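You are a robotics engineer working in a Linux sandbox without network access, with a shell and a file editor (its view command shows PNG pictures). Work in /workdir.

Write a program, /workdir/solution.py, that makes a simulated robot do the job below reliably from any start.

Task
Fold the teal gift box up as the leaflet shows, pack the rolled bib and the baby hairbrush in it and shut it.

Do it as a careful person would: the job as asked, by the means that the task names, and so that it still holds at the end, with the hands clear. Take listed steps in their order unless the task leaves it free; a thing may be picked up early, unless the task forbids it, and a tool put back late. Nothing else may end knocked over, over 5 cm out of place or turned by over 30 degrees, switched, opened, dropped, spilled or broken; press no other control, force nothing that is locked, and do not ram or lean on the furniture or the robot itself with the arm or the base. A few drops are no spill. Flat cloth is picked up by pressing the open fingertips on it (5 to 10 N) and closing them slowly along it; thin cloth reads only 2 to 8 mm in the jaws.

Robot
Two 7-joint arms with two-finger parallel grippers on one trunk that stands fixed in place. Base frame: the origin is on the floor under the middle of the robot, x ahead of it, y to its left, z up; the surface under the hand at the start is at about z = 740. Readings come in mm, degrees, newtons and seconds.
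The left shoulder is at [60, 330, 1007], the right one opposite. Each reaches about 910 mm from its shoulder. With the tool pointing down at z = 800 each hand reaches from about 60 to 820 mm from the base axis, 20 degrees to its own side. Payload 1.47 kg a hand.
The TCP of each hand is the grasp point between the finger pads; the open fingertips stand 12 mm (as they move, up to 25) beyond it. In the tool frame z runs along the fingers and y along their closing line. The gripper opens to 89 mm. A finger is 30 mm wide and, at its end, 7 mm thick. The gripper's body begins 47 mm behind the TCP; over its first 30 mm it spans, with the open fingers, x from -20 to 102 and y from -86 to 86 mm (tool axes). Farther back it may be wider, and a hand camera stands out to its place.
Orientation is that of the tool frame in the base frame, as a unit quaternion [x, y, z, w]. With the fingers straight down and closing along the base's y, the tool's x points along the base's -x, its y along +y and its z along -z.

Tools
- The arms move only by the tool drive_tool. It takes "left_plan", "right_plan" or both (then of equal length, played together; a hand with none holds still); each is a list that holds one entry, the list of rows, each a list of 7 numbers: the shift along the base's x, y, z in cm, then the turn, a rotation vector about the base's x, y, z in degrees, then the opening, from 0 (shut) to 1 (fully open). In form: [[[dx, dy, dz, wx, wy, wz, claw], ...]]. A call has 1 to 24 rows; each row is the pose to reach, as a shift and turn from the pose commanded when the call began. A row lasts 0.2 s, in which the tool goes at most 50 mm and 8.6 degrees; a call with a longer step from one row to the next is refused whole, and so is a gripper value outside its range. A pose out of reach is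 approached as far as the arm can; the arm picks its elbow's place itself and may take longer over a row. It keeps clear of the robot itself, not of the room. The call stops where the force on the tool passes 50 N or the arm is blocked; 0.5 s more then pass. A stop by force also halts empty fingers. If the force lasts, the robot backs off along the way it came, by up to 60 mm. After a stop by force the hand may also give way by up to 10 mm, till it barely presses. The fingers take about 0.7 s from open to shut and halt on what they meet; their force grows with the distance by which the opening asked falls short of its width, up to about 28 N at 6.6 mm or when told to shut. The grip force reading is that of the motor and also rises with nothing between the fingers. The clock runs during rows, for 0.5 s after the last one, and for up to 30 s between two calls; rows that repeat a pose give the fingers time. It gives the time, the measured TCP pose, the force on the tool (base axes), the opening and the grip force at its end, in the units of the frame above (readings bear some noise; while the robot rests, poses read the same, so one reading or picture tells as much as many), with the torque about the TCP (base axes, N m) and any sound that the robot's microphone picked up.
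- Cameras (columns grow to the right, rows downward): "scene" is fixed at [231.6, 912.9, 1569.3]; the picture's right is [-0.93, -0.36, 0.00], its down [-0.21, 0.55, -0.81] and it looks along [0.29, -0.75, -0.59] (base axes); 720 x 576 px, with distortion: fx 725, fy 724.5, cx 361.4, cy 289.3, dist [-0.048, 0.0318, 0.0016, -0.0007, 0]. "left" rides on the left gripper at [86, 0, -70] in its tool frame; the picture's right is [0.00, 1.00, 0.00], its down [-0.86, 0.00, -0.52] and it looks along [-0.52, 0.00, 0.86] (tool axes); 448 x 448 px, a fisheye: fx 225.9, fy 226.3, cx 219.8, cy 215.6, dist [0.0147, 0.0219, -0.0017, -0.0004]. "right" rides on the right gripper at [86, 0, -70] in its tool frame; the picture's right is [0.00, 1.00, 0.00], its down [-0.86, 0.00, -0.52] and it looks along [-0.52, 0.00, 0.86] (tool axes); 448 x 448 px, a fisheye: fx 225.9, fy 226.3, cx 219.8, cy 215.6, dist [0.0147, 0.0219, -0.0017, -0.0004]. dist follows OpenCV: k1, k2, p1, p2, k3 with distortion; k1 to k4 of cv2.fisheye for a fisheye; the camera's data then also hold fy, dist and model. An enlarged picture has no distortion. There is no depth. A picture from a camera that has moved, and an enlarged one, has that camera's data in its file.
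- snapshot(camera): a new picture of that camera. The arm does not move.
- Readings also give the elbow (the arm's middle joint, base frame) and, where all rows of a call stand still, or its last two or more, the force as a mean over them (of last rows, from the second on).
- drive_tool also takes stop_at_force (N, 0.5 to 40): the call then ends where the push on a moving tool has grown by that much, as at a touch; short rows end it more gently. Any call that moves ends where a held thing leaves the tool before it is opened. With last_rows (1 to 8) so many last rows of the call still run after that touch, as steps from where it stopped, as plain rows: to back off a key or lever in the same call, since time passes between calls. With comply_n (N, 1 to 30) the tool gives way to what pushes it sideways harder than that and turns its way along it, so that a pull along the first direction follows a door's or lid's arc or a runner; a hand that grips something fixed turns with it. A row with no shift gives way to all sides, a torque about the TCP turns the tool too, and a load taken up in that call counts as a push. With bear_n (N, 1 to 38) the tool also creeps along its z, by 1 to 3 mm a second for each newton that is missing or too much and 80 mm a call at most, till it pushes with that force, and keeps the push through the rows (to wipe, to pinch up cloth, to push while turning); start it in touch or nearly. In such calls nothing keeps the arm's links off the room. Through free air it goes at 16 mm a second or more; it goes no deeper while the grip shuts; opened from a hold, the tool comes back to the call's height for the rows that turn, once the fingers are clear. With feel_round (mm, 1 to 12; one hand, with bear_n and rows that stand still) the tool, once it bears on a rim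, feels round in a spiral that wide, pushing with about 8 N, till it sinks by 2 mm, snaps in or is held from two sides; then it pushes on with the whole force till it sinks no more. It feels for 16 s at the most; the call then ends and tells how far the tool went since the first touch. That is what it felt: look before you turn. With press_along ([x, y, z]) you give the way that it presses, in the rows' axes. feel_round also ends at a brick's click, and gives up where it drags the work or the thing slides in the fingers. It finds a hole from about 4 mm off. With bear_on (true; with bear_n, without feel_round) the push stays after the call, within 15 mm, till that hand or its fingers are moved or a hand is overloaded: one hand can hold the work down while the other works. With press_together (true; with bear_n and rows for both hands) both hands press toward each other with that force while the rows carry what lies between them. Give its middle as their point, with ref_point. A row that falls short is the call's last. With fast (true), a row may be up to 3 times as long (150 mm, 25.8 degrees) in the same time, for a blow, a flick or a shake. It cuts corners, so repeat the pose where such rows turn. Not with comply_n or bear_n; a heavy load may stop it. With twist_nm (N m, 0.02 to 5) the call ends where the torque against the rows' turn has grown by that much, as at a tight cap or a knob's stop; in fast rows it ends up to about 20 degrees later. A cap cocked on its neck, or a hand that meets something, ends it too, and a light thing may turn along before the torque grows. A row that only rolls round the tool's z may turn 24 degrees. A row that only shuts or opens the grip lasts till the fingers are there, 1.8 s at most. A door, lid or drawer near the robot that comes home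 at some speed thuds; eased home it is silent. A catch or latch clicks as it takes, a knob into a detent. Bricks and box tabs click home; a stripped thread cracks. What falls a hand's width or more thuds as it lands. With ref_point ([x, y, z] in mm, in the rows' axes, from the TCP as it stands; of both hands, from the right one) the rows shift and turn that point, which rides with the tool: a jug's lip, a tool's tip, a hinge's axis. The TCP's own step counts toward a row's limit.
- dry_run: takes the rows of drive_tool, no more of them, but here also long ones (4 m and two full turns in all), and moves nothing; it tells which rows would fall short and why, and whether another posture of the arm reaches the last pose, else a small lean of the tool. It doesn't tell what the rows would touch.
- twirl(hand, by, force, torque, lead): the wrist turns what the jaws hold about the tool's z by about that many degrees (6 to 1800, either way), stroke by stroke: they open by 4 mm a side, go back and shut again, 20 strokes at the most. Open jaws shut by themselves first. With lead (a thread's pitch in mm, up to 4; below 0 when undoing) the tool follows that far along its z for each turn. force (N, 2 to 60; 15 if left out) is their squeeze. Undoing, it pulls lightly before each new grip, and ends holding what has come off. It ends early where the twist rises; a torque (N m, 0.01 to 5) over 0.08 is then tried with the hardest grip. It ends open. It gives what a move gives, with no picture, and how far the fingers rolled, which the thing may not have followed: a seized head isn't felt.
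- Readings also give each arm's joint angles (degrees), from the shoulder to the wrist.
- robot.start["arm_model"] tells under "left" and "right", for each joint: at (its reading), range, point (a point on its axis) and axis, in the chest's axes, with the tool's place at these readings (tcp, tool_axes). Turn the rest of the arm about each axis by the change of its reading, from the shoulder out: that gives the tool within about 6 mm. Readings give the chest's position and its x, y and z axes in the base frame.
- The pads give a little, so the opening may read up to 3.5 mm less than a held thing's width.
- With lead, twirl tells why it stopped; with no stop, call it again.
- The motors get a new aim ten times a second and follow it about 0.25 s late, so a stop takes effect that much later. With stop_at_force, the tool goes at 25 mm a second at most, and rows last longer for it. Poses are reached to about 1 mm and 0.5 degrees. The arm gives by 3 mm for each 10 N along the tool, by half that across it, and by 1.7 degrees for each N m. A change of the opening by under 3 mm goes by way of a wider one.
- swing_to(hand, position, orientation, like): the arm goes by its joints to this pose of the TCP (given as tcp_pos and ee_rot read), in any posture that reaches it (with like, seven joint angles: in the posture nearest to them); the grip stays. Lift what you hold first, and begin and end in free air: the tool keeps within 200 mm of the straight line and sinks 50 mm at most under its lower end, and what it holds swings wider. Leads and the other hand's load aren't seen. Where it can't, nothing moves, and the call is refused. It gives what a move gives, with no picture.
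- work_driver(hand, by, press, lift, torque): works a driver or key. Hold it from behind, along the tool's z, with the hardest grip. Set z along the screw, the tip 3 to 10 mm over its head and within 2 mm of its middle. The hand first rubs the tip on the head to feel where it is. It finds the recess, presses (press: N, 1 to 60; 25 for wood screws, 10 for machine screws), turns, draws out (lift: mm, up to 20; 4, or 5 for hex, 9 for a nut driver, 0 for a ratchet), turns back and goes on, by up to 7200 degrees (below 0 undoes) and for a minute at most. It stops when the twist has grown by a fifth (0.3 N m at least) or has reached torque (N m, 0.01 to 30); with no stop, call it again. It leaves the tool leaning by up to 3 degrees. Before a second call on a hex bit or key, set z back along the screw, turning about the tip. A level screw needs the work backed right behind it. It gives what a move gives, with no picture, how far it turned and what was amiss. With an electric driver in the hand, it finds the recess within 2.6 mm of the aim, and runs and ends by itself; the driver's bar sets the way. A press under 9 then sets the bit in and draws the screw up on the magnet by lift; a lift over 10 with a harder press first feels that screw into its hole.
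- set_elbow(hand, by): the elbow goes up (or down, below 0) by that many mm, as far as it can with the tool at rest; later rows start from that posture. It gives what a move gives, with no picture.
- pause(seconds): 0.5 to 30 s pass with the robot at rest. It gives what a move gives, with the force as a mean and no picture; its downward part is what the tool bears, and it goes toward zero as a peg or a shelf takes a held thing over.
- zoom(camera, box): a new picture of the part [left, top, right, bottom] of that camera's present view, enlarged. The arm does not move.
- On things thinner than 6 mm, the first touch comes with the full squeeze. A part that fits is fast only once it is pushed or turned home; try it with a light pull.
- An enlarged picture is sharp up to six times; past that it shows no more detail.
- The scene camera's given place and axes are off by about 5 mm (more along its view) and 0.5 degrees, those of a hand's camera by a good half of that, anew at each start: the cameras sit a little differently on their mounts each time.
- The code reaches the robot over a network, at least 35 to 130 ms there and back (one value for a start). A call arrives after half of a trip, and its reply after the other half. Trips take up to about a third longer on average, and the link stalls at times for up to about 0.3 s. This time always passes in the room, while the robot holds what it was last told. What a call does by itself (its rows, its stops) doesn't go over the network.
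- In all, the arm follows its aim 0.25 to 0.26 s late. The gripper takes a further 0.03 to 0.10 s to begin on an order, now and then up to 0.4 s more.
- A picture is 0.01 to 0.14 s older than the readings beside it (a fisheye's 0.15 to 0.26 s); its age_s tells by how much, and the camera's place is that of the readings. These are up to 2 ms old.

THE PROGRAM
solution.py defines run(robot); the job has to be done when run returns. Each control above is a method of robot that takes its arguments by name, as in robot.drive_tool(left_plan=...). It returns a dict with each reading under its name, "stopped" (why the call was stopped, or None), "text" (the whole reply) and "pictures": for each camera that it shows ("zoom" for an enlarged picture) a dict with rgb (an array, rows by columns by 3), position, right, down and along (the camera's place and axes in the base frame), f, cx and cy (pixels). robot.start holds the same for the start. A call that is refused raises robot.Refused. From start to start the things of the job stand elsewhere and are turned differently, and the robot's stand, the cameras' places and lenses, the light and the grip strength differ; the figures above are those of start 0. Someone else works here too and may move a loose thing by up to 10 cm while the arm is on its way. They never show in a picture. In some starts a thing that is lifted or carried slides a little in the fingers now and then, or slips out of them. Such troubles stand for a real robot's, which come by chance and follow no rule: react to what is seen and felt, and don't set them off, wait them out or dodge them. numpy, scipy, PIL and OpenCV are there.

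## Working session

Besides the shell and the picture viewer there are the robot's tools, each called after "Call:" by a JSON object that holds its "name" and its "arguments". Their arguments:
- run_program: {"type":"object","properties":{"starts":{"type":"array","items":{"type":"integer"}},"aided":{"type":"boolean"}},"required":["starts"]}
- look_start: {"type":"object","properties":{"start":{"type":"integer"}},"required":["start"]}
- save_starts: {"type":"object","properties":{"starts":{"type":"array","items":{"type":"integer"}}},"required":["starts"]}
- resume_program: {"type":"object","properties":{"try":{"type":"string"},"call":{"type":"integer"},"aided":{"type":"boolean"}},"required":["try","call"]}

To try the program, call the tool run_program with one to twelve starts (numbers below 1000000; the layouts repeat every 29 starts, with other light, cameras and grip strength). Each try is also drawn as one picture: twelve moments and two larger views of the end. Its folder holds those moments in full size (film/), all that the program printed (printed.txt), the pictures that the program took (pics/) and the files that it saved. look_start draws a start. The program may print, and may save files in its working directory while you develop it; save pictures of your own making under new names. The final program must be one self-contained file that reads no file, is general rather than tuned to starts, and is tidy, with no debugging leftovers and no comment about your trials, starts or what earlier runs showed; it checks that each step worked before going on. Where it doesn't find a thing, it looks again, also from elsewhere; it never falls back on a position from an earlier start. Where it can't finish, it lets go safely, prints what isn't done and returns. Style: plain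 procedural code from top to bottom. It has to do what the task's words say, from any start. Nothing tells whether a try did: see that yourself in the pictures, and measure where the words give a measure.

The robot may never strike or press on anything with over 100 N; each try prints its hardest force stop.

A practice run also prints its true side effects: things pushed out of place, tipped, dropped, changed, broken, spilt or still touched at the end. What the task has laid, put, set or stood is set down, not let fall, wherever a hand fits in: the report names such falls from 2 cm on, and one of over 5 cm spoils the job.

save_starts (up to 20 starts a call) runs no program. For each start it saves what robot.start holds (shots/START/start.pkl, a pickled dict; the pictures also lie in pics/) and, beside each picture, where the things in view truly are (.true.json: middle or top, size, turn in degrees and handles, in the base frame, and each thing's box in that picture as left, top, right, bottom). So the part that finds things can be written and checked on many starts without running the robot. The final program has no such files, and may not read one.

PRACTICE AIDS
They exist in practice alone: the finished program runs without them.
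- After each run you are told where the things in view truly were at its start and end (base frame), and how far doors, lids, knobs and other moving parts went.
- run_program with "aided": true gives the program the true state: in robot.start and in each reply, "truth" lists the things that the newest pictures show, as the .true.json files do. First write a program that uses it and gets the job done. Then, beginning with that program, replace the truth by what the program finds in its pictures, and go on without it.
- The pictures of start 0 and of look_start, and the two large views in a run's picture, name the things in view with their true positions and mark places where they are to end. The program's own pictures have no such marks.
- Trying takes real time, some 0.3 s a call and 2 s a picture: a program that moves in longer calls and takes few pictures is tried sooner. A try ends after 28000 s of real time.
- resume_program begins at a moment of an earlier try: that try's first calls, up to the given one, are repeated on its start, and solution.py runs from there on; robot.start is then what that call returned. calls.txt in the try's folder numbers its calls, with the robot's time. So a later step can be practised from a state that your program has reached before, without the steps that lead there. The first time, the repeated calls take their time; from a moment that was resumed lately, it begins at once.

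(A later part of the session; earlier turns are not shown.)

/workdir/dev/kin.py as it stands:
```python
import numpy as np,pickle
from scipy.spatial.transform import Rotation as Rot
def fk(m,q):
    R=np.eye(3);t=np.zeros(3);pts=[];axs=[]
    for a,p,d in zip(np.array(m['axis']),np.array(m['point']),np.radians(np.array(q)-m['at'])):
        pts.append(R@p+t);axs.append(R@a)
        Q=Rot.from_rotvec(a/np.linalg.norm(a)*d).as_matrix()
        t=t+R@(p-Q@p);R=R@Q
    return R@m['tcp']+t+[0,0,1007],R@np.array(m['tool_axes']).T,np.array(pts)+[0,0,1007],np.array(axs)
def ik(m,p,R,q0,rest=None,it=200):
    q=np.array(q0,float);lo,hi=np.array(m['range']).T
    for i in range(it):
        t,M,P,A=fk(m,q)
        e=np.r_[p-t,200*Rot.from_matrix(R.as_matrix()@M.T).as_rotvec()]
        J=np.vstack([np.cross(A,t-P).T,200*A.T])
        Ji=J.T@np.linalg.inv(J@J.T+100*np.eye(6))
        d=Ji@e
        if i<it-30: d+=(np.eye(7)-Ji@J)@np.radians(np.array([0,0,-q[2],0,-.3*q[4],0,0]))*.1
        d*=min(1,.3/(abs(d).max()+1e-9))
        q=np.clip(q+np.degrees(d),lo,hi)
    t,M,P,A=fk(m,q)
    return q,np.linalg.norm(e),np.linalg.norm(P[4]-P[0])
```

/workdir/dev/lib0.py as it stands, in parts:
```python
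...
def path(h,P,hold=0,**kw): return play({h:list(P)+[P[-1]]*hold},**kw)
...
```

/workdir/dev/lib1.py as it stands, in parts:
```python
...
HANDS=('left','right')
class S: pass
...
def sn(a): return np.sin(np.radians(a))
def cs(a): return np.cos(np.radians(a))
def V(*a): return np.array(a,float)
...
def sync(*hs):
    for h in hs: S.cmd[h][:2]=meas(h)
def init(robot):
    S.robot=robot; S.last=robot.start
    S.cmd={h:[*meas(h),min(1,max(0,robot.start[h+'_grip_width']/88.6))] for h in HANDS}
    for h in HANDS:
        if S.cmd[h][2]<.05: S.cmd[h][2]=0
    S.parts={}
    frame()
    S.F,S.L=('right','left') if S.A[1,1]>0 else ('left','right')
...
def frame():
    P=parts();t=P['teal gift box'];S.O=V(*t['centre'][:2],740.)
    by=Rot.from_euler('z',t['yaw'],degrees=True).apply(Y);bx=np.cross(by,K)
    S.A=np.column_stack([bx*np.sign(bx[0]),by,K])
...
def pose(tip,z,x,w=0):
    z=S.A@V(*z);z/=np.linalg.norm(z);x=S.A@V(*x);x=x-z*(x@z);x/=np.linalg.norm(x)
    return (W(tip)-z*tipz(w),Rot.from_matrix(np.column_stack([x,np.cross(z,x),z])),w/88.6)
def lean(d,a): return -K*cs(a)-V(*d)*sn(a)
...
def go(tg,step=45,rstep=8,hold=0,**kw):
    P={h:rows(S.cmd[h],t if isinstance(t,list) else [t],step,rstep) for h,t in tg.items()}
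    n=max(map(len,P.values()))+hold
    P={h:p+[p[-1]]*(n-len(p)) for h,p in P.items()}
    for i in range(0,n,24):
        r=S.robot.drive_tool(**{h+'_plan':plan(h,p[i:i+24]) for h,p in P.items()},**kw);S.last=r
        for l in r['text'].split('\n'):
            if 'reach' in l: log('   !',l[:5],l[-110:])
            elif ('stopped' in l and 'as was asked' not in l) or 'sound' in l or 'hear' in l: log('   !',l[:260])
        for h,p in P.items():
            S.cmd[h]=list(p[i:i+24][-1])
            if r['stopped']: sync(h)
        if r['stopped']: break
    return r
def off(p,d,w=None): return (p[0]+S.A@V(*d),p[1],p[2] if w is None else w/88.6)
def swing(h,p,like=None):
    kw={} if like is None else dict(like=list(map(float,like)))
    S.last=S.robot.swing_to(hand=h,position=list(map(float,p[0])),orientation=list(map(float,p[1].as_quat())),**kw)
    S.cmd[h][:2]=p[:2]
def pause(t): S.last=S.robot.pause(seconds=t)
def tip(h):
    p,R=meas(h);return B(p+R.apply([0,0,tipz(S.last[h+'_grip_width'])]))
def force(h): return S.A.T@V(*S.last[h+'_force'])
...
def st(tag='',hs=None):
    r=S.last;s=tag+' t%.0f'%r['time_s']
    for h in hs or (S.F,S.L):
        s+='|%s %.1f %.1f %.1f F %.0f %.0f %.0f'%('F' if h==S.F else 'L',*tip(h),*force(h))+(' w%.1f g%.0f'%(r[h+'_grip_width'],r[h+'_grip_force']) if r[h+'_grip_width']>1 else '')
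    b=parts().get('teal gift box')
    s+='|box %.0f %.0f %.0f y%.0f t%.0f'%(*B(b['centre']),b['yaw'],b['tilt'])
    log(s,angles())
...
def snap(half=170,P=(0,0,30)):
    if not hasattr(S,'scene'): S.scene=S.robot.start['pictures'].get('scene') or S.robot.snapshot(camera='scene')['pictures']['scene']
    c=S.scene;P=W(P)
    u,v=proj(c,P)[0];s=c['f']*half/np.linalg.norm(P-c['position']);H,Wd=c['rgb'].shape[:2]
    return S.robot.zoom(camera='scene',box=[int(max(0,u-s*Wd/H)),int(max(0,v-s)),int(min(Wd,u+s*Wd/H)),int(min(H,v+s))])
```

```bash
cd /workdir && cut -c1-250 $(ls -d runs/*|tail -1)/log.txt
```

```text
a25 a25 [ 0. -1.  0.] dry: every row is in reach
    t18|F 1.7 -13.6 79.9 F 0 -4 0|L 1.2 3.6 59.6 F -1 4 1|box 29 -31 1 y-7 t0 
a25 a25 [-1.  0.  0.] dry: every row is in reach
    t27|F -14.1 1.8 79.0 F -8 0 4|L 5.1 2.8 60.3 F 9 -0 -3|box 29 -31 1 y-7 t0 
a25 a10 [ 0. -1.  0.] dry: every row is in reach
    t36|F 3.0 -19.8 79.0 F 1 -12 -1|L 3.7 7.3 60.0 F -2 12 0|box 29 -31 1 y-7 t0 
a25 a10 [-1.  0.  0.] dry: every row is in reach
    t45|F -26.4 10.3 78.7 F -40 3 8|L 20.2 14.5 62.1 F 41 -3 -7|box 29 -31 1 y-7 t0 
a25 v [ 0. -1.  0.] dry: every row is in reach
    t54|F 4.2 -28.0 77.9 F 2 -25 0|L 8.2 15.1 60.4 F -3 25 0|box 29 -31 1 y-7 t0 
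a25 b10-x [ 0. -1.  0.] dry: every row is in reach
    t62|F 4.2 -22.3 78.3 F 3 -15 -0|L 4.9 9.7 60.2 F -1 17 0|box 29 -31 1 y-7 t0 
b35 cam+x a25 [ 0. -1.  0.] dry: every row is in reach
    t74|F 1.3 -10.2 80.2 F 0 -0 1|L 0.3 0.2 59.5 F 0 0 0|box 29 -31 1 y-7 t0 
b35 cam+x a25 [-1.  0.  0.] dry: every row is in reach
    t82|F -14.9 1.6 78.4 F -8 1 4|L 5.5 2.9 59.5 F 8 -1 -4|box 29 -31 1 y-7 t0 
b35 cam+x a10 [ 0. -1.  0.] dry: every row is in reach
    t91|F -0.5 -11.7 80.6 F -1 -2 0|L 1.1 2.0 59.0 F 0 2 -0|box 29 -31 1 y-7 t0 
b35 cam+x a10 [-1.  0.  0.] dry: every row is in reach
    t100|F -20.2 5.7 78.5 F -22 2 6|L 13.7 8.2 59.4 F 22 -2 -6|box 29 -31 1 y-7 t0 
b35 cam+x v [ 0. -1.  0.] dry: every row is in reach
    t109|F 2.2 -14.8 79.4 F -0 -9 2|L 3.4 5.3 58.6 F 1 8 -1|box 29 -31 1 y-7 t0 
b35 cam+x b10-x [ 0. -1.  0.] dry: every row is in reach
    t117|F 2.8 -21.3 79.0 F 1 -15 -0|L 4.9 9.5 59.0 F -1 15 0|box 29 -31 1 y-7 t0 
```

```bash
cd /workdir
cat > dev/m1.py <<'E'
def low(a): return 14*sn(a)
def shut(p,d,a=25):
    """Shut fingers leaning by a toward d, camera on that side, lowest corner at p's height."""
    return pose(V(*p)+K*low(a),lean(d,a),d)
def drag(O2,yaw2=0):
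    F,L=S.F,S.L;P={F:(V(0,-105,3),-Y),L:(V(0,215,3),Y)}
    go({h:[shut(p+K*60,d,20),shut(p+K*10,d,20)] for h,(p,d) in P.items()});sync(F,L)
    go({h:shut(p-K*6,d,20) for h,(p,d) in P.items()},step=8);st('pressed')
    O1,A1=S.O,S.A;a=np.radians(yaw2)-np.arctan2(A1[1,0],A1[0,0]);T={F:[],L:[]}
    for t in np.linspace(0,1,int(max(np.linalg.norm(O2-O1)/15,abs(a)*200/15))+3)[1:]:
        S.O=O1+(O2-O1)*t;S.A=Rot.from_euler('z',a*t).as_matrix()@A1
        for h,(p,d) in P.items(): T[h].append(shut(p-K*6,d,20))
    go(T);st('dragged')
    go({h:shut(p+K*70,d,20) for h,(p,d) in P.items()});sync(F,L);st('up');frame()
def press(h,p,d,a=25,N=28):
    p=V(*p)
    go({h:[shut(p+K*70,d,a),shut(p+K*8,d,a)]});sync(h)
    go({h:shut(p-K*N/1.4,d,a)},step=8,hold=2);st('held')
    S.O=S.O+S.A@((tip(h)-p)*[1,1,0])
def ease(h,f=(0,0,0)):
    """pose of the holder that makes its sideways force f"""
    return off(S.cmd[h],(force(h)-V(*f))*[1,1,0]/1.7)
def overfold(H,P,hp,n,Lp,d,end,a=20,N=14,wait=0):
    hp=V(*hp);n=V(*n)
    at=lambda u,z:shut(hp+n*u+K*z,d,a)
    go({P:[at(Lp+20,70),at(Lp+20,6)],H:ease(H)});sync(P)
    base=S.cmd[H];pre=N/1.7
    go({P:[at(Lp+18,-2),at(Lp+7,-2),at(Lp+6-pre/2,-2),at(Lp+6-pre,-2)],H:[base,base,off(base,n*2.5),off(base,n*5)]},hold=2);st('edge')
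    TP,TH=[],[]
    for t in list(range(5,50,5))+list(range(50,end,10))+[end]:
        r=np.interp(t,[0,80,110,180],[Lp,Lp,Lp-11,Lp-13])
        u=r*cs(t)+1.5*sn(t)+6-np.interp(t,[0,20,50,90,130,180],[pre,pre,3,2,1,0])
        z=1.5+r*sn(t)-1.5*cs(t)-np.interp(t,[0,10,30,50,80,110,180],[2,0,2,5.5,6.5,1,3])
        TP.append(at(u,z));TH.append(off(base,n*np.interp(t,[0,25,60,110],[5,5,1.5,0])))
    for i,j in ((0,2),(2,4),(4,6),(6,9),(9,12),(12,15),(15,18),(18,99)):
        go({P:TP[i:j],H:TH[i:j]},rstep=20);st('arc')
    if wait: pause(wait)
    snap()
    go({P:[at(-Lp*.55,30),at(-12,Lp+12),at(0,Lp+30)]},step=15);sync(P);st('free')
E
cat > dev/e.py <<'E'
def run(robot):
    init(robot);F,L=S.F,S.L
    go({L:off(S.cmd[L],(0,100,0),0),F:off(S.cmd[F],(0,-50,0),0)})
    swing(L,shut((0,215,120),Y,20),[30,45,8,90,25,35,105])
    swing(F,shut((0,-105,120),-Y,20),[10,35,8,110,30,35,75])
    sync(F,L)
    drag(V(596,-130,740))
    go({F:shut((-100,-60,90),-Y,20)})
    press(L,(0,6,3),Y)
    overfold(L,F,(-96.5,-6,0),-X,53,-Y,165)
    go({F:[shut((-96,-80,90),-Y,20),shut((96,-80,90),-Y,20)]})
    overfold(L,F,(96.5,-6,0),X,53,-Y,180)
    snap()
E
cat dev/lib1.py dev/m1.py dev/e.py > solution.py
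```

```text
(no output)
```

Call:
{"name": "run_program", "arguments": {"starts": [0], "aided": true}}

```text
start 0: the program ran to its end; ended at 53 s after 36 calls; force stops 0; side effects: gift box is still touched; picture: runs/022_start0/film.png
truly, at the start (base frame, mm): teal gift box middle [609.0, -131.0, 741.0], turned -7.0 degrees; rolled bib middle [717.0, 280.0, 753.0], turned 29.0 degrees; teal gift box inside top [609.0, -130.0, 743.0], turned -7.0 degrees; baby hairbrush middle [629.0, -412.0, 752.0], turned 24.0 degrees; teal gift box left front ear middle [475.0, -218.0, 741.0], turned to -0.0 degrees (shut 90.0, open 0.0); teal gift box inner wall middle [590.0, -293.0, 741.0], turned to -0.0 degrees (shut 90.0, open 0.0); teal gift box wall top middle [593.0, -264.0, 741.0], turned to -0.0 degrees (shut 90.0, open 0.0); teal gift box front wall middle [597.0, -234.0, 741.0], turned to -0.0 degrees (shut 90.0, open 0.0); teal gift box left lid wing middle [522.0, 85.0, 741.0], turned to 0.0 degrees (shut 90.0, open 0.0); teal gift box left back ear middle [499.0, -15.0, 741.0], turned to 0.0 degrees (shut 90.0, open 0.0); teal gift box left side middle [487.0, -117.0, 741.0], turned to 0.0 degrees (shut 90.0, open 0.0); teal gift box lid middle [633.0, 68.0, 741.0], turned to 0.0 degrees (shut 90.0, open 0.0); thumb nut middle [525.0, -560.0, 748.0], turned 90.0 degrees; teal gift box back wall middle [622.0, -29.0, 741.0], turned to -0.0 degrees (shut 90.0, open 0.0); teal gift box right front ear middle [719.0, -248.0, 741.0], turned to -0.0 degrees (shut 90.0, open 0.0); teal gift box lid flap middle [644.0, 161.0, 741.0], turned to 0.0 degrees (shut 90.0, open 0.0)
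truly, at the end (base frame, mm): teal gift box middle [611.0, -134.0, 741.0], turned -5.0 degrees; rolled bib middle [717.0, 280.0, 753.0], turned 29.0 degrees; teal gift box inside top [611.0, -132.0, 743.0], turned -5.0 degrees; baby hairbrush middle [629.0, -412.0, 752.0], turned 24.0 degrees; teal gift box back wall middle [619.0, -31.0, 741.0], turned to 0.1 degrees (shut 90.0, open 0.0); teal gift box left side middle [508.0, -126.0, 767.0], turned to 76.3 degrees (shut 90.0, open 0.0); teal gift box right side middle [733.0, -144.0, 745.0], turned to 7.9 degrees (shut 90.0, open 0.0); teal gift box front wall middle [602.0, -237.0, 742.0], turned to -0.0 degrees (shut 90.0, open 0.0); teal gift box right front ear middle [725.0, -246.0, 745.0], turned to 0.0 degrees (shut 90.0, open 0.0); teal gift box left back ear middle [507.0, -24.0, 765.0], turned to -18.7 degrees (shut 90.0, open 0.0); teal gift box right back ear middle [741.0, -42.0, 745.0], turned to 0.1 degrees (shut 90.0, open 0.0); teal gift box wall top middle [600.0, -267.0, 742.0], turned to 0.4 degrees (shut 90.0, open 0.0); teal gift box left front ear middle [491.0, -226.0, 765.0], turned to -18.8 degrees (shut 90.0, open 0.0); teal gift box inner wall middle [598.0, -296.0, 742.0], turned to -0.0 degrees (shut 90.0, open 0.0); teal gift box lid middle [627.0, 67.0, 742.0], turned to -0.1 degrees (shut 90.0, open 0.0); leaflet middle [915.0, -131.0, 873.0], turned -100.0 degrees
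truly, parts that move: teal gift box left front ear turns from 90 (shut) to 0 (open) degrees: -0 at the start, -32.3 to -0 on the way, -18.8 at the end; teal gift box inner wall turns from 90 (shut) to 0 (open) degrees: -0 at the start, -0 to -0 on the way, -0 at the end; teal gift box wall top turns from 90 (shut) to 0 (open) degrees: -0 at the start, -0 to 0.4 on the way, 0.4 at the end; teal gift box front wall turns from 90 (shut) to 0 (open) degrees: -0 at the start, -0 to -0 on the way, -0 at the end; teal gift box left lid wing turns from 90 (shut) to 0 (open) degrees: 0 at the start, 0 to 0.1 on the way, 0.1 at the end; teal gift box left back ear turns from 90 (shut) to 0 (open) degrees: 0 at the start, -32.3 to 0.1 on the way, -18.7 at the end; teal gift box left side turns from 90 (shut) to 0 (open) degrees: 0 at the start, 0 to 149.2 on the way, 76.3 at the end; teal gift box lid turns from 90 (shut) to 0 (open) degrees: 0 at the start, -0.1 to 0 on the way, -0.1 at the end
```

```bash
cd /workdir && cut -c1-250 $(ls -d runs/*|tail -1)/log.txt
```

```text
pressed t15|F 0.8 -104.3 7.8 F -4 0 9|L 1.7 214.8 7.7 F -2 0 8|box 1 0 2 y-7 t0 
dragged t16|F 1.1 -104.6 7.9 F -3 1 10|L 6.0 216.1 7.9 F 4 1 7|box 11 -1 2 y-5 t0 
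up t17|F -0.7 -103.8 77.8 F -1 0 1|L 1.0 215.8 77.1 F -0 -0 -0|box 11 -1 2 y-5 t0 
held t22|F -99.8 -61.4 95.0 F -0 -0 0|L 4.8 3.5 8.7 F -5 2 24|box 4 -3 1 y-4 t0 
edge t25|F -155.5 -5.1 5.0 F -16 -3 16|L -0.2 6.1 8.9 F 8 -3 18|box -1 -0 1 y-4 t0 
arc t26|F -155.2 -5.0 9.8 F -11 -1 0|L -0.2 6.1 8.9 F 8 -4 18|box -1 -0 1 y-4 t0 ls=5
arc t27|F -153.8 -5.1 16.8 F -11 -1 -1|L -0.2 6.2 8.9 F 8 -2 18|box -1 -0 1 y-4 t0 ls=13
arc t28|F -150.6 -5.0 25.3 F -10 -1 -0|L -0.2 6.2 8.9 F 9 -3 18|box -1 -0 1 y-4 t0 ls=23
arc t29|F -144.4 -4.9 35.9 F -9 -1 2|L -0.2 6.1 8.8 F 4 -2 20|box -1 -0 1 y-4 t0 ls=36
arc t30|F -122.6 -4.7 52.5 F -8 -2 9|L -0.2 6.2 8.8 F 3 -1 20|box -1 -0 1 y-4 t0 ls=67
arc t32|F -96.5 -4.8 47.4 F -3 -0 1|L -0.2 6.2 8.8 F 0 1 22|box -1 -0 1 y-4 t0 ls=101
arc t33|F -76.6 -4.4 37.9 F -1 1 2|L -0.2 6.2 8.8 F -1 -0 21|box -1 -0 1 y-4 t0 ls=131
arc t34|F -66.7 -4.1 26.8 F -14 -3 25|L -0.1 6.2 8.8 F 2 -1 22|box -1 -0 1 y-4 t0 lbe=-31 lfe=-31 ls=149
free t36|F -97.5 -5.0 88.1 F 0 1 0|L -0.0 6.2 8.8 F 1 -0 22|box -1 -0 1 y-4 t0 lbe=-19 lfe=-19 ls=76
edge t42|F 153.9 -5.9 5.6 F 12 1 -0|L -0.3 6.0 8.7 F -10 4 26|box -1 -0 1 y-4 t0 lbe=-19 lfe=-19 ls=76
arc t42|F 152.6 -6.2 15.5 F 11 2 -0|L -0.3 5.9 8.7 F -9 3 27|box -1 -0 1 y-5 t0 lbe=-19 lfe=-19 ls=76 rs=11
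arc t44|F 149.5 -6.5 22.5 F 10 0 -1|L -0.3 5.8 8.7 F -9 5 26|box -1 -0 1 y-5 t0 lbe=-19 lfe=-19 ls=76 rs=20
arc t44|F 147.0 -6.6 29.5 F 9 1 0|L -0.2 5.7 8.7 F -9 4 27|box -1 -0 1 y-5 t0 lbe=-19 lfe=-19 ls=76 rs=27
arc t46|F 137.7 -5.8 37.2 F 0 0 1|L -0.2 5.8 8.8 F -6 2 22|box -1 -0 1 y-5 t0 lbe=-19 lfe=-19 ls=76 rs=8
arc t47|F 120.2 -6.1 48.8 F 0 0 0|L -0.4 5.7 8.9 F -1 2 22|box -1 -0 1 y-5 t0 lbe=-19 lfe=-19 ls=76 rs=8
arc t48|F 94.8 -5.3 47.7 F -0 0 0|L -0.2 5.7 8.9 F -0 0 20|box -1 -0 1 y-5 t0 lbe=-19 lfe=-19 ls=76 rs=8
arc t49|F 77.4 -5.0 37.5 F 0 0 0|L -0.2 5.7 8.9 F 0 -0 20|box -1 -0 1 y-5 t0 lbe=-19 lfe=-19 ls=76 rs=8
arc t51|F 64.6 -5.3 7.7 F -2 -1 7|L -0.2 5.7 8.9 F -0 1 20|box -1 -0 1 y-5 t0 lbe=-19 lfe=-19 ls=76 rs=8
free t53|F 97.3 -5.6 86.6 F -0 1 -0|L -0.2 5.7 8.9 F 1 1 22|box -1 -0 1 y-5 t0 lbe=-19 lfe=-19 ls=76 rs=8
```

```bash
cd /workdir
python3 - <<'E'
s=open('dev/lib1.py').read()
s=s.replace("""            if r['stopped']: sync(h)
""","""            if r['stopped']: sync(h)
        with open('rec.txt','a') as f:
            for h in HANDS: builtins.print(int(h=='left'),*S.cmd[h][0],*S.cmd[h][1].as_quat(),*r[h+'_tcp_pos'],*r[h+'_ee_rot'],*r[h+'_force'],*r[h+'_ft_torque'],*r[h+'_joint angles'],r[h+'_grip_width'],file=f)
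""")
open('dev/lib1.py','w').write(s)
s=open('dev/m1.py').read()
s=s.replace("P={F:(V(0,-105,3),-Y),L:(V(0,215,3),Y)}","P={F:(V(0,-165,3),-Y),L:(V(0,285,3),Y)}").replace("p-K*6","p-K*8")
s=s[:s.index('def overfold')]+'''
def overfold(H,P,hp,n,Lp,d,end,a=20,N=14,wait=0,sink=0):
    hp=V(*hp);n=V(*n)
    at=lambda u,z:shut(hp+n*u+K*z,d,a)
    go({P:[at(Lp+20,70),at(Lp+20,6)],H:ease(H)});sync(P)
    base=S.cmd[H];pre=N/1.7
    def arc(ts,lift):
        TP,TH=[],[]
        for t in ts:
            r=np.interp(t,[0,80,110,180],[Lp,Lp,Lp-11,Lp-13])
            p=np.interp(t,[0,20,50,90,130,180],[pre,pre,3,2,1,0])
            u=r*cs(t)+1.5*sn(t)+6-p
            z=1.5+r*sn(t)-1.5*cs(t)-np.interp(t,[0,10,30,50,80,110,180],[2+lift,lift,lift,5.5,6.5,1,2])-sink*p
            TP.append(at(u,z));TH.append(off(base,n*np.interp(t,[0,25,60,110],[4,4,1.5,0])))
        return {P:TP,H:TH}
    def edge(): go({P:[at(Lp+15,-2),at(Lp+7,-2),at(Lp+6-pre/2,-2-sink*pre/2),at(Lp+6-pre,-2-sink*pre)],H:[base,base,off(base,n*2),off(base,n*4)]},hold=2);st('edge')
    edge()
    go(arc([5,10,15,20,24],0));st('first')
    go({P:[at(Lp+13,20),at(Lp+15,5)],H:base});st('rest')
    edge()
    go(arc([10,15,20,25,30],4));st('30')
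    go(arc([35,40,45,50],4));st('50')
    go(arc([60,70,80],4));st('80')
    for w in wait:
        go(arc(list(range(90,end,10))+[end],4));st('end')
        if w: pause(w)
        go(arc([120,105,90,75],4));go({P:at(38,47)});st('wait %d'%w)
    go({P:at(38,80)});sync(P)
'''
open('dev/m1.py','w').write(s)
s=open('dev/e.py').read()
s=s.replace("-Y,165)","-Y,135,wait=(0,10,20,30),sink=-.5)").replace("-Y,180)","-Y,138,wait=(30,),sink=.35)").replace("shut((0,215,120)","shut((0,285,120)").replace("shut((0,-105,120)","shut((0,-165,120)")
open('dev/e.py','w').write(s)
E
cat dev/lib1.py dev/m1.py dev/e.py > solution.py
```

```text
(no output)
```

Call:
{"name": "run_program", "arguments": {"starts": [0], "aided": true}}

```text
start 0: the program crashed; ended at 27 s after 13 calls; force stops 0; side effects: gift box is still touched; gift box left side is still touched; picture: runs/023_start0/film.png
truly, at the start (base frame, mm): teal gift box middle [609.0, -131.0, 741.0], turned -7.0 degrees; rolled bib middle [717.0, 280.0, 753.0], turned 29.0 degrees; teal gift box inside top [609.0, -130.0, 743.0], turned -7.0 degrees; baby hairbrush middle [629.0, -412.0, 752.0], turned 24.0 degrees; teal gift box left front ear middle [475.0, -218.0, 741.0], turned to -0.0 degrees (shut 90.0, open 0.0); teal gift box inner wall middle [590.0, -293.0, 741.0], turned to -0.0 degrees (shut 90.0, open 0.0); teal gift box wall top middle [593.0, -264.0, 741.0], turned to -0.0 degrees (shut 90.0, open 0.0); teal gift box front wall middle [597.0, -234.0, 741.0], turned to -0.0 degrees (shut 90.0, open 0.0); teal gift box left lid wing middle [522.0, 85.0, 741.0], turned to 0.0 degrees (shut 90.0, open 0.0); teal gift box left back ear middle [499.0, -15.0, 741.0], turned to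 0.0 degrees (shut 90.0, open 0.0); teal gift box left side middle [487.0, -117.0, 741.0], turned to 0.0 degrees (shut 90.0, open 0.0); teal gift box lid middle [633.0, 68.0, 741.0], turned to 0.0 degrees (shut 90.0, open 0.0); thumb nut middle [525.0, -560.0, 748.0], turned 90.0 degrees; teal gift box back wall middle [622.0, -29.0, 741.0], turned to -0.0 degrees (shut 90.0, open 0.0); teal gift box right front ear middle [719.0, -248.0, 741.0], turned to -0.0 degrees (shut 90.0, open 0.0); teal gift box lid flap middle [644.0, 161.0, 741.0], turned to 0.0 degrees (shut 90.0, open 0.0)
truly, at the end (base frame, mm): teal gift box middle [607.0, -132.0, 741.0], turned -2.0 degrees; rolled bib middle [717.0, 280.0, 753.0], turned 29.0 degrees; teal gift box inside top [607.0, -130.0, 743.0], turned -2.0 degrees; baby hairbrush middle [629.0, -412.0, 752.0], turned 24.0 degrees; teal gift box left side middle [486.0, -127.0, 752.0], turned to 23.7 degrees (shut 90.0, open 0.0); teal gift box back wall middle [611.0, -29.0, 741.0], turned to 0.1 degrees (shut 90.0, open 0.0); teal gift box left front ear middle [483.0, -230.0, 752.0], turned to 0.0 degrees (shut 90.0, open 0.0); teal gift box front wall middle [603.0, -235.0, 742.0], turned to 0.0 degrees (shut 90.0, open 0.0); teal gift box left back ear middle [490.0, -25.0, 752.0], turned to 0.1 degrees (shut 90.0, open 0.0); teal gift box right side middle [730.0, -136.0, 742.0], turned to 0.1 degrees (shut 90.0, open 0.0); teal gift box wall top middle [602.0, -265.0, 742.0], turned to 0.0 degrees (shut 90.0, open 0.0); teal gift box right back ear middle [734.0, -34.0, 742.0], turned to 0.1 degrees (shut 90.0, open 0.0); teal gift box right front ear middle [726.0, -239.0, 742.0], turned to 0.0 degrees (shut 90.0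, open 0.0); teal gift box inner wall middle [601.0, -294.0, 742.0], turned to 0.0 degrees (shut 90.0, open 0.0); teal gift box lid middle [614.0, 69.0, 742.0], turned to -0.1 degrees (shut 90.0, open 0.0); teal gift box left lid wing middle [502.0, 77.0, 742.0], turned to 0.1 degrees (shut 90.0, open 0.0)
truly, parts that move: teal gift box left front ear turns from 90 (shut) to 0 (open) degrees: -0 at the start, -0 to -0 on the way, 0 at the end; teal gift box inner wall turns from 90 (shut) to 0 (open) degrees: -0 at the start, -0 to 0.1 on the way, 0 at the end; teal gift box wall top turns from 90 (shut) to 0 (open) degrees: -0 at the start, -0.1 to -0 on the way, 0 at the end; teal gift box front wall turns from 90 (shut) to 0 (open) degrees: -0 at the start, -0 to -0 on the way, 0 at the end; teal gift box left lid wing turns from 90 (shut) to 0 (open) degrees: 0 at the start, 0 to 0.1 on the way, 0.1 at the end; teal gift box left back ear turns from 90 (shut) to 0 (open) degrees: 0 at the start, 0 to 0.1 on the way, 0.1 at the end; teal gift box left side turns from 90 (shut) to 0 (open) degrees: 0 at the start, 0 to 23.7 on the way, 23.7 at the end; teal gift box lid turns from 90 (shut) to 0 (open) degrees: 0 at the start, -0.1 to 0 on the way, -0.1 at the end
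Traceback (most recent call last):
  File "solution.py", line 160, in run
    overfold(L,F,(-96.5,-6,0),-X,53,-Y,135,wait=(0,10,20,30),sink=-.5)
    ~~~~~~~~^^^^^^^^^^^^^^^^^^^^^^^^^^^^^^^^^^^^^^^^^^^^^^^^^^^^^^^^^^
  File "solution.py", line 141, in overfold
    go({P:[at(Lp+13,20),at(Lp+15,5)],H:base});st('rest')
    ~~^^^^^^^^^^^^^^^^^^^^^^^^^^^^^^^^^^^^^^^
  File "solution.py", line 49, in go
    P={h:rows(S.cmd[h],t if isinstance(t,list) else [t],step,rstep) for h,t in tg.items()}
         ~~~~^^^^^^^^^^^^^^^^^^^^^^^^^^^^^^^^^^^^^^^^^^^^^^^^^^^^^^
  File "solution.py", line 41, in rows
    w=(b[1]*a[1].inv()).as_rotvec()
       ~~~~^~~~~~~~~~~
TypeError: unsupported operand type(s) for *: 'float' and 'scipy.spatial.transform._rotation.Rotation'
```

```bash
cd /workdir; cut -c1-250 $(ls -d runs/*|tail -1)/log.txt
```

```text
pressed t15|F 0.5 -165.1 7.5 F -5 -2 14|L 1.2 285.4 7.5 F -4 1 11|box 1 -1 2 y-7 t0 
dragged t16|F 1.5 -165.1 7.6 F -3 -1 14|L 5.3 286.2 7.8 F 5 -1 8|box 8 0 2 y-2 t0 
up t17|F -0.5 -164.0 78.5 F -0 -1 -0|L -0.2 285.0 77.7 F 0 -1 0|box 7 0 2 y-2 t0 
held t22|F -100.1 -60.1 94.9 F 1 -1 0|L 4.6 3.6 8.7 F -5 3 23|box 4 -3 1 y-2 t0 
edge t26|F -155.3 -5.8 5.1 F -13 -3 5|L -0.2 6.6 9.0 F 7 -4 17|box -1 1 1 y-2 t0 
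first t27|F -149.9 -5.1 26.1 F -9 -0 0|L 0.0 7.0 9.0 F 8 -2 19|box -1 1 1 y-2 t0 ls=24
```

```bash
cd /workdir && sed -i 's/t if isinstance(t,list) else \[t\]/[t] if isinstance(t[0],np.ndarray) else t/' dev/lib1.py && cat dev/lib1.py dev/m1.py dev/e.py > solution.py
```

```text
(no output)
```

Call:
{"name": "run_program", "arguments": {"starts": [0], "aided": true}}

```text
start 0: the program ran to its end; ended at 161 s after 49 calls; force stops 1, the hardest at 50 N; side effects: gift box is still touched; picture: runs/024_start0/film.png
truly, at the start (base frame, mm): teal gift box middle [609.0, -131.0, 741.0], turned -7.0 degrees; rolled bib middle [717.0, 280.0, 753.0], turned 29.0 degrees; teal gift box inside top [609.0, -130.0, 743.0], turned -7.0 degrees; baby hairbrush middle [629.0, -412.0, 752.0], turned 24.0 degrees; teal gift box left front ear middle [475.0, -218.0, 741.0], turned to -0.0 degrees (shut 90.0, open 0.0); teal gift box inner wall middle [590.0, -293.0, 741.0], turned to -0.0 degrees (shut 90.0, open 0.0); teal gift box wall top middle [593.0, -264.0, 741.0], turned to -0.0 degrees (shut 90.0, open 0.0); teal gift box front wall middle [597.0, -234.0, 741.0], turned to -0.0 degrees (shut 90.0, open 0.0); teal gift box left lid wing middle [522.0, 85.0, 741.0], turned to 0.0 degrees (shut 90.0, open 0.0); teal gift box left back ear middle [499.0, -15.0, 741.0], turned to 0.0 degrees (shut 90.0, open 0.0); teal gift box left side middle [487.0, -117.0, 741.0], turned to 0.0 degrees (shut 90.0, open 0.0); teal gift box lid middle [633.0, 68.0, 741.0], turned to 0.0 degrees (shut 90.0, open 0.0); thumb nut middle [525.0, -560.0, 748.0], turned 90.0 degrees; teal gift box back wall middle [622.0, -29.0, 741.0], turned to -0.0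 degrees (shut 90.0, open 0.0); teal gift box right front ear middle [719.0, -248.0, 741.0], turned to -0.0 degrees (shut 90.0, open 0.0); teal gift box lid flap middle [644.0, 161.0, 741.0], turned to 0.0 degrees (shut 90.0, open 0.0)
truly, at the end (base frame, mm): teal gift box middle [606.0, -133.0, 741.0], turned -3.0 degrees; rolled bib middle [717.0, 280.0, 753.0], turned 29.0 degrees; teal gift box inside top [606.0, -132.0, 743.0], turned -3.0 degrees; baby hairbrush middle [629.0, -412.0, 752.0], turned 24.0 degrees; teal gift box right side middle [707.0, -138.0, 768.0], turned to 80.0 degrees (shut 90.0, open 0.0); teal gift box back wall middle [611.0, -30.0, 741.0], turned to 0.1 degrees (shut 90.0, open 0.0); teal gift box left side middle [505.0, -129.0, 768.0], turned to 79.9 degrees (shut 90.0, open 0.0); teal gift box front wall middle [601.0, -236.0, 742.0], turned to 0.1 degrees (shut 90.0, open 0.0); teal gift box right front ear middle [702.0, -241.0, 768.0], turned to -0.7 degrees (shut 90.0, open 0.0); teal gift box right back ear middle [712.0, -36.0, 767.0], turned to -0.7 degrees (shut 90.0, open 0.0); teal gift box left back ear middle [509.0, -26.0, 767.0], turned to -0.8 degrees (shut 90.0, open 0.0); teal gift box wall top middle [600.0, -266.0, 742.0], turned to -0.0 degrees (shut 90.0, open 0.0); teal gift box left front ear middle [500.0, -231.0, 768.0], turned to -0.8 degrees (shut 90.0, open 0.0); leaflet middle [915.0, -131.0, 873.0], turned -100.0 degrees; teal gift box inner wall middle [598.0, -296.0, 742.0], turned to 0.0 degrees (shut 90.0, open 0.0); teal gift box lid middle [615.0, 68.0, 742.0], turned to -0.1 degrees (shut 90.0, open 0.0)
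truly, parts that move: teal gift box left front ear turns from 90 (shut) to 0 (open) degrees: -0 at the start, -0.8 to -0 on the way, -0.8 at the end; teal gift box inner wall turns from 90 (shut) to 0 (open) degrees: -0 at the start, -0 to 0.1 on the way, 0 at the end; teal gift box wall top turns from 90 (shut) to 0 (open) degrees: -0 at the start, -0.1 to -0 on the way, -0 at the end; teal gift box front wall turns from 90 (shut) to 0 (open) degrees: -0 at the start, -0 to 0.2 on the way, 0.1 at the end; teal gift box left lid wing turns from 90 (shut) to 0 (open) degrees: 0 at the start, 0 to 0.1 on the way, 0.1 at the end; teal gift box left back ear turns from 90 (shut) to 0 (open) degrees: 0 at the start, -0.8 to 0.1 on the way, -0.8 at the end; teal gift box left side turns from 90 (shut) to 0 (open) degrees: 0 at the start, 0 to 134.6 on the way, 79.9 at the end; teal gift box lid turns from 90 (shut) to 0 (open) degrees: 0 at the start, -0.1 to 0 on the way, -0.1 at the end
```

```bash
cd /workdir; cut -c1-250 $(ls -d runs/*|tail -1)/log.txt | tail -n +5
```

```text
edge t26|F -155.3 -5.8 5.1 F -13 -3 5|L -0.2 6.6 9.0 F 7 -4 17|box -1 1 1 y-2 t0 
first t27|F -149.9 -5.1 26.1 F -9 -0 0|L 0.0 7.0 9.0 F 8 -2 19|box -1 1 1 y-2 t0 ls=24
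rest t28|F -164.6 -4.9 9.4 F 0 1 -0|L 0.0 7.0 8.8 F 0 -0 21|box -1 1 1 y-2 t0 ls=5
   ! stopped in row 2 (right hand): the force on the tool passed its limit at 50 N (the readings are from after the stop); the commanded pose is now the measured one
edge t29|F -165.2 -4.7 5.2 F 0 -0 1|L 0.3 7.2 9.5 F -0 -0 1|box -1 1 1 y-2 t0 ls=5
30 t31|F -148.3 -5.7 28.2 F -8 1 0|L 0.9 6.9 9.0 F 8 -2 18|box 0 1 1 y-2 t0 ls=27
50 t32|F -139.0 -5.6 41.1 F -8 0 2|L 1.1 6.9 8.8 F 5 -1 19|box 0 1 1 y-2 t0 ls=44
80 t33|F -110.4 -5.7 56.3 F -5 -0 7|L 1.1 6.9 8.8 F 3 0 21|box 0 1 1 y-2 t0 ls=80
end t35|F -72.7 -5.5 37.5 F -1 0 4|L 1.1 6.9 8.8 F 0 0 21|box 0 1 1 y-2 t0 ls=134
wait 0 t37|F -134.1 -5.4 52.2 F 0 1 0|L 1.2 6.9 8.8 F 2 1 22|box 0 1 1 y-2 t0 ls=67
end t39|F -72.6 -6.0 36.9 F -1 0 2|L 1.1 6.9 8.8 F 0 1 22|box 0 1 1 y-2 t0 ls=134
wait 10 t51|F -133.7 -6.0 51.5 F 0 0 -0|L 1.1 6.9 8.8 F 3 1 22|box 0 1 1 y-2 t0 ls=80
end t53|F -73.1 -5.7 35.7 F -2 1 3|L 1.1 6.9 8.8 F 1 1 22|box 0 1 1 y-2 t0 ls=135
wait 20 t76|F -134.3 -5.6 51.0 F 1 -0 1|L 1.2 6.8 8.8 F 3 0 21|box 0 1 1 y-2 t0 ls=80
end t78|F -73.1 -5.5 36.0 F -1 -0 3|L 1.1 6.8 8.8 F 0 1 23|box 0 1 1 y-2 t0 ls=134
wait 30 t111|F -134.4 -7.0 51.3 F 0 -0 1|L 1.1 6.7 8.8 F 3 -0 22|box 0 1 1 y-2 t0 ls=80
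edge t117|F 154.2 -7.5 5.3 F 13 1 2|L 0.3 6.3 8.9 F -6 3 25|box -1 -0 1 y-2 t0 ls=80
first t118|F 148.0 -8.7 25.6 F 10 -0 -0|L -0.1 6.3 8.8 F -8 4 26|box -2 -1 1 y-2 t0 ls=80 rs=23
rest t120|F 163.5 -6.1 9.8 F 1 -0 -0|L -0.1 6.2 9.0 F -1 1 23|box -2 -1 1 y-2 t0 ls=80 rs=5
edge t121|F 153.6 -6.6 5.0 F 14 3 2|L -0.0 6.1 8.8 F -8 5 25|box -2 -1 1 y-2 t0 ls=80 rs=5
30 t123|F 146.1 -6.9 27.3 F 9 -0 0|L -0.3 5.8 8.8 F -7 4 26|box -2 -1 1 y-3 t0 ls=80 rs=31
50 t124|F 136.3 -7.1 40.1 F 5 1 1|L -0.3 5.8 8.8 F -6 4 25|box -2 -1 1 y-3 t0 ls=80 rs=49
80 t125|F 111.5 -6.9 51.0 F 3 1 1|L -0.4 5.8 9.0 F -4 2 23|box -2 -1 1 y-3 t0 ls=80 rs=80
end t127|F 72.7 -6.4 34.9 F 3 -0 2|L -0.4 5.8 8.9 F -2 1 24|box -2 -1 1 y-3 t0 ls=80 rs=134
wait 30 t160|F 134.9 -6.3 50.8 F -1 0 -0|L -0.4 5.7 8.9 F -2 1 24|box -2 -1 1 y-3 t0 ls=80 rs=80
```

```bash
cd /workdir
cat > dev/fitc.py <<'E'
import sys,glob;sys.path.insert(0,'/workdir/dev')
from kin import *
np.set_printoptions(precision=2,suppress=True,linewidth=200)
M=pickle.load(open('/workdir/shots/0/start.pkl','rb'))['arm_model']
D=np.vstack([np.loadtxt(f) for a in sys.argv[1:] for f in glob.glob(f'/workdir/runs/{a}*/rec.txt')])
A=[];b=[];info=[]
for d in D:
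    h='left' if d[0] else 'right';cp,cq,mp,mq,F,T,q=d[1:4],d[4:8],d[8:11],d[11:15],d[15:18],d[18:21],d[21:28]
    if np.linalg.norm(F)<4 or np.linalg.norm(mp-cp)>30: continue
    t,R,P,Ax=fk(M[h],q)
    w=np.r_[F,T*1000]
    J=np.vstack([np.cross(Ax,t-P).T,Ax.T])
    cols=[J[:,j]*(J[:,j]@w) for j in range(7)]
    z=R[:,2]
    cols+=[np.r_[z*(z@F),0,0,0]*1e5,np.r_[F-z*(z@F),0,0,0]*1e5]
    for l in (150,):
        m=T*1000+np.cross(z*l,F);cols.append(np.r_[np.cross(m,z*l),m])
    e=np.r_[mp-cp,(Rot.from_quat(mq)*Rot.from_quat(cq).inv()).as_rotvec()]
    s=np.r_[1,1,1,100,100,100]
    A.append(np.array(cols).T*s[:,None]);b.append(e*s);info.append((h[0],F))
A=np.array(A);b=np.array(b)
from scipy.optimize import nnls
x,_=nnls(A.reshape(-1,A.shape[-1])*1e-6,b.ravel())
print(len(A),'c (1e-6 rad/Nmm)',x)
r=b-A@x*1e-6
print('rms',r.std(0),'of',np.sqrt((b**2).mean(0)))
for i in range(0,len(A),max(1,len(A)//16)): print(*info[i],b[i],r[i][:3])
E
python3 dev/fitc.py 023 024
```

```text
58 c (1e-6 rad/Nmm) [ 0.12  0.94  1.51  1.02  0.    2.92 26.08  2.4   1.2   0.  ]
rms [0.71 0.52 0.97 0.32 0.3  0.2 ] of [ 6.61  3.01 16.37  1.02  2.37  0.32]
l [-4.1  1.8 10.8] [ 1.05  0.17  7.76  0.27 -0.8   0.43] [-0.29 -0.06  1.45]
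r [-3.2 -0.6 13.6] [ 1.3   0.02  7.86 -0.39 -0.65 -0.4 ] [-1.07  0.68  0.45]
l [ 6.9 -3.8 17.1] [10.18 -3.77 19.94 -1.65 -3.67  0.54] [0.85 0.33 1.24]
r [-9.4  0.3  0. ] [-5.43  1.13 -4.1  -0.05  1.87  0.23] [ 0.68  0.07 -1.31]
l [ 4.6 -0.7  8. ] [ 4.9   1.18  8.06  0.06 -1.81  0.32] [-0.46  1.19  1.08]
l [ 0.8 -1.1 19. ] [ 6.48 -4.23 19.84 -1.49 -2.43  0.27] [ 0.36 -0.16  2.06]
l [ 7.9 -2.7 18.6] [10.38 -3.37 19.94 -1.65 -3.67  0.54] [-0.37  0.15 -0.27]
l [ 8.2 -2.3 18.1] [10.92 -3.46 19.94 -1.65 -3.73  0.27] [ 0.07 -0.4   0.25]
r [-7.5  0.3  2.1] [-3.9   0.55 -0.78 -0.04  1.29  0.27] [ 0.32 -0.41  0.35]
l [ 0.4  0.1 21.1] [ 7.68 -3.43 19.74 -1.22 -2.71  0.33] [0.93 0.31 0.39]
l [ 0.3  1.3 21.8] [ 7.68 -3.43 19.74 -1.22 -2.71  0.33] [ 0.52 -0.29  0.02]
l [ 1.2  0.7 22. ] [ 7.68 -3.43 19.74 -1.19 -2.74  0.19] [-0.02 -0.08 -0.54]
l [ 0.4  0.5 23. ] [ 7.68 -3.53 19.74 -1.19 -2.74  0.19] [ 0.27  0.3  -1.21]
l [ 1.6  1.3 21.4] [ 8.63 -3.67 19.74 -1.23 -2.99  0.39] [ 0.71 -0.86 -0.05]
l [-5.9  3.1 25.3] [ 3.23 -3.61 19.94 -1.03 -1.5  -0.08] [-0.9   0.32 -0.44]
r [ 9.6 -0.7 -0.2] [ 3.56 -2.72  1.81 -0.69 -1.49 -0.22] [-1.21 -1.17 -1.42]
r [13.6  2.2  1.6] [ 5.79 -0.81  5.14 -0.26 -2.17 -0.48] [-1.3  -0.8  -1.45]
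l [-6.   4.2 25. ] [ 4.32 -4.18 19.84 -0.9  -1.64 -0.05] [ 0.12 -0.92  0.02]
l [-1.9  1.  23.7] [ 6.33 -4.15 19.94 -1.05 -2.33  0.1 ] [ 0.22 -0.02 -0.78]
l [-1.5  1.1 22.9] [ 5.28 -4.22 19.94 -1.05 -2.33  0.1 ] [-0.84 -0.37 -0.13]
```

```bash
cd /workdir && for r in 003_start5 004_start8 005_start0 006_start0; do echo $r $(ls runs/$r/pics 2>/dev/null| grep png | tr '\n' ' '); done; python3 -c "
from PIL import Image
import glob
fs=sorted(glob.glob('runs/004_start8/pics/*_zoom.png'))
print(len(fs))
W=Image.new('RGB',(1440,2*386))
for i,f in enumerate(fs[:6]): W.paste(Image.open(f).resize((480,386)),((i%3)*480,(i//3)*386))
W.save('tmp/a.png')
"
```

```text
003_start5 000_left.png 000_right.png 000_scene.png 001_zoom.png 002_zoom.png 003_zoom.png 004_zoom.png 005_zoom.png 006_zoom.png 007_zoom.png 008_zoom.png
004_start8 000_left.png 000_right.png 000_scene.png 004_zoom.png 006_zoom.png 008_zoom.png 010_zoom.png 013_zoom.png
005_start0 000_left.png 000_right.png 000_scene.png 005_zoom.png 007_zoom.png 009_zoom.png 010_zoom.png 013_zoom.png 014_zoom.png
006_start0 000_left.png 000_right.png 000_scene.png 022_zoom.png
5
```

View /workdir/tmp/a.png

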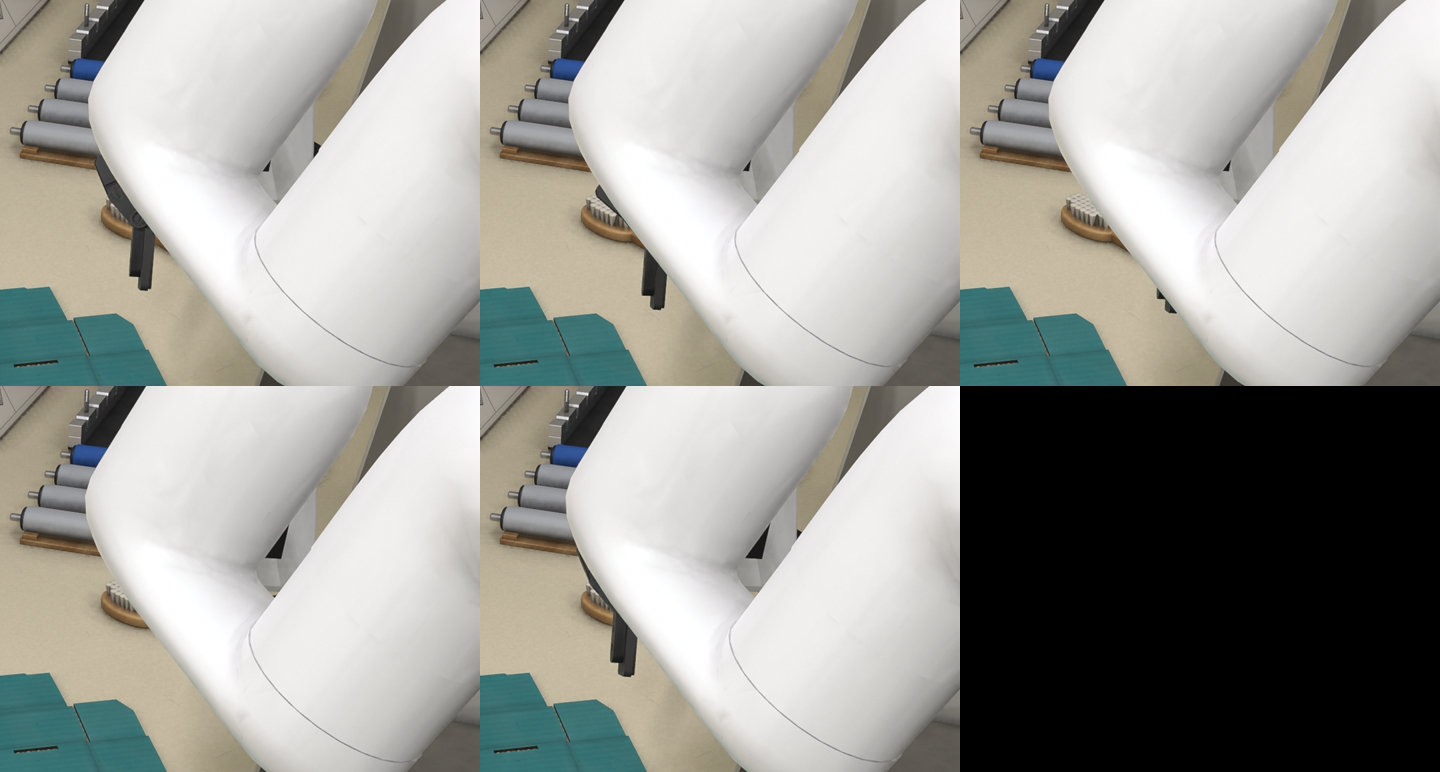

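```bash
cd /workdir && python3 -c "
from PIL import Image
import glob
fs=sorted(glob.glob('runs/005_start0/pics/*_zoom.png'))
W=Image.new('RGB',(1440,2*386))
for i,f in enumerate(fs[:6]): W.paste(Image.open(f).resize((480,386)),((i%3)*480,(i//3)*386))
W.save('tmp/a.png')
"
```

```text
(no output)
```

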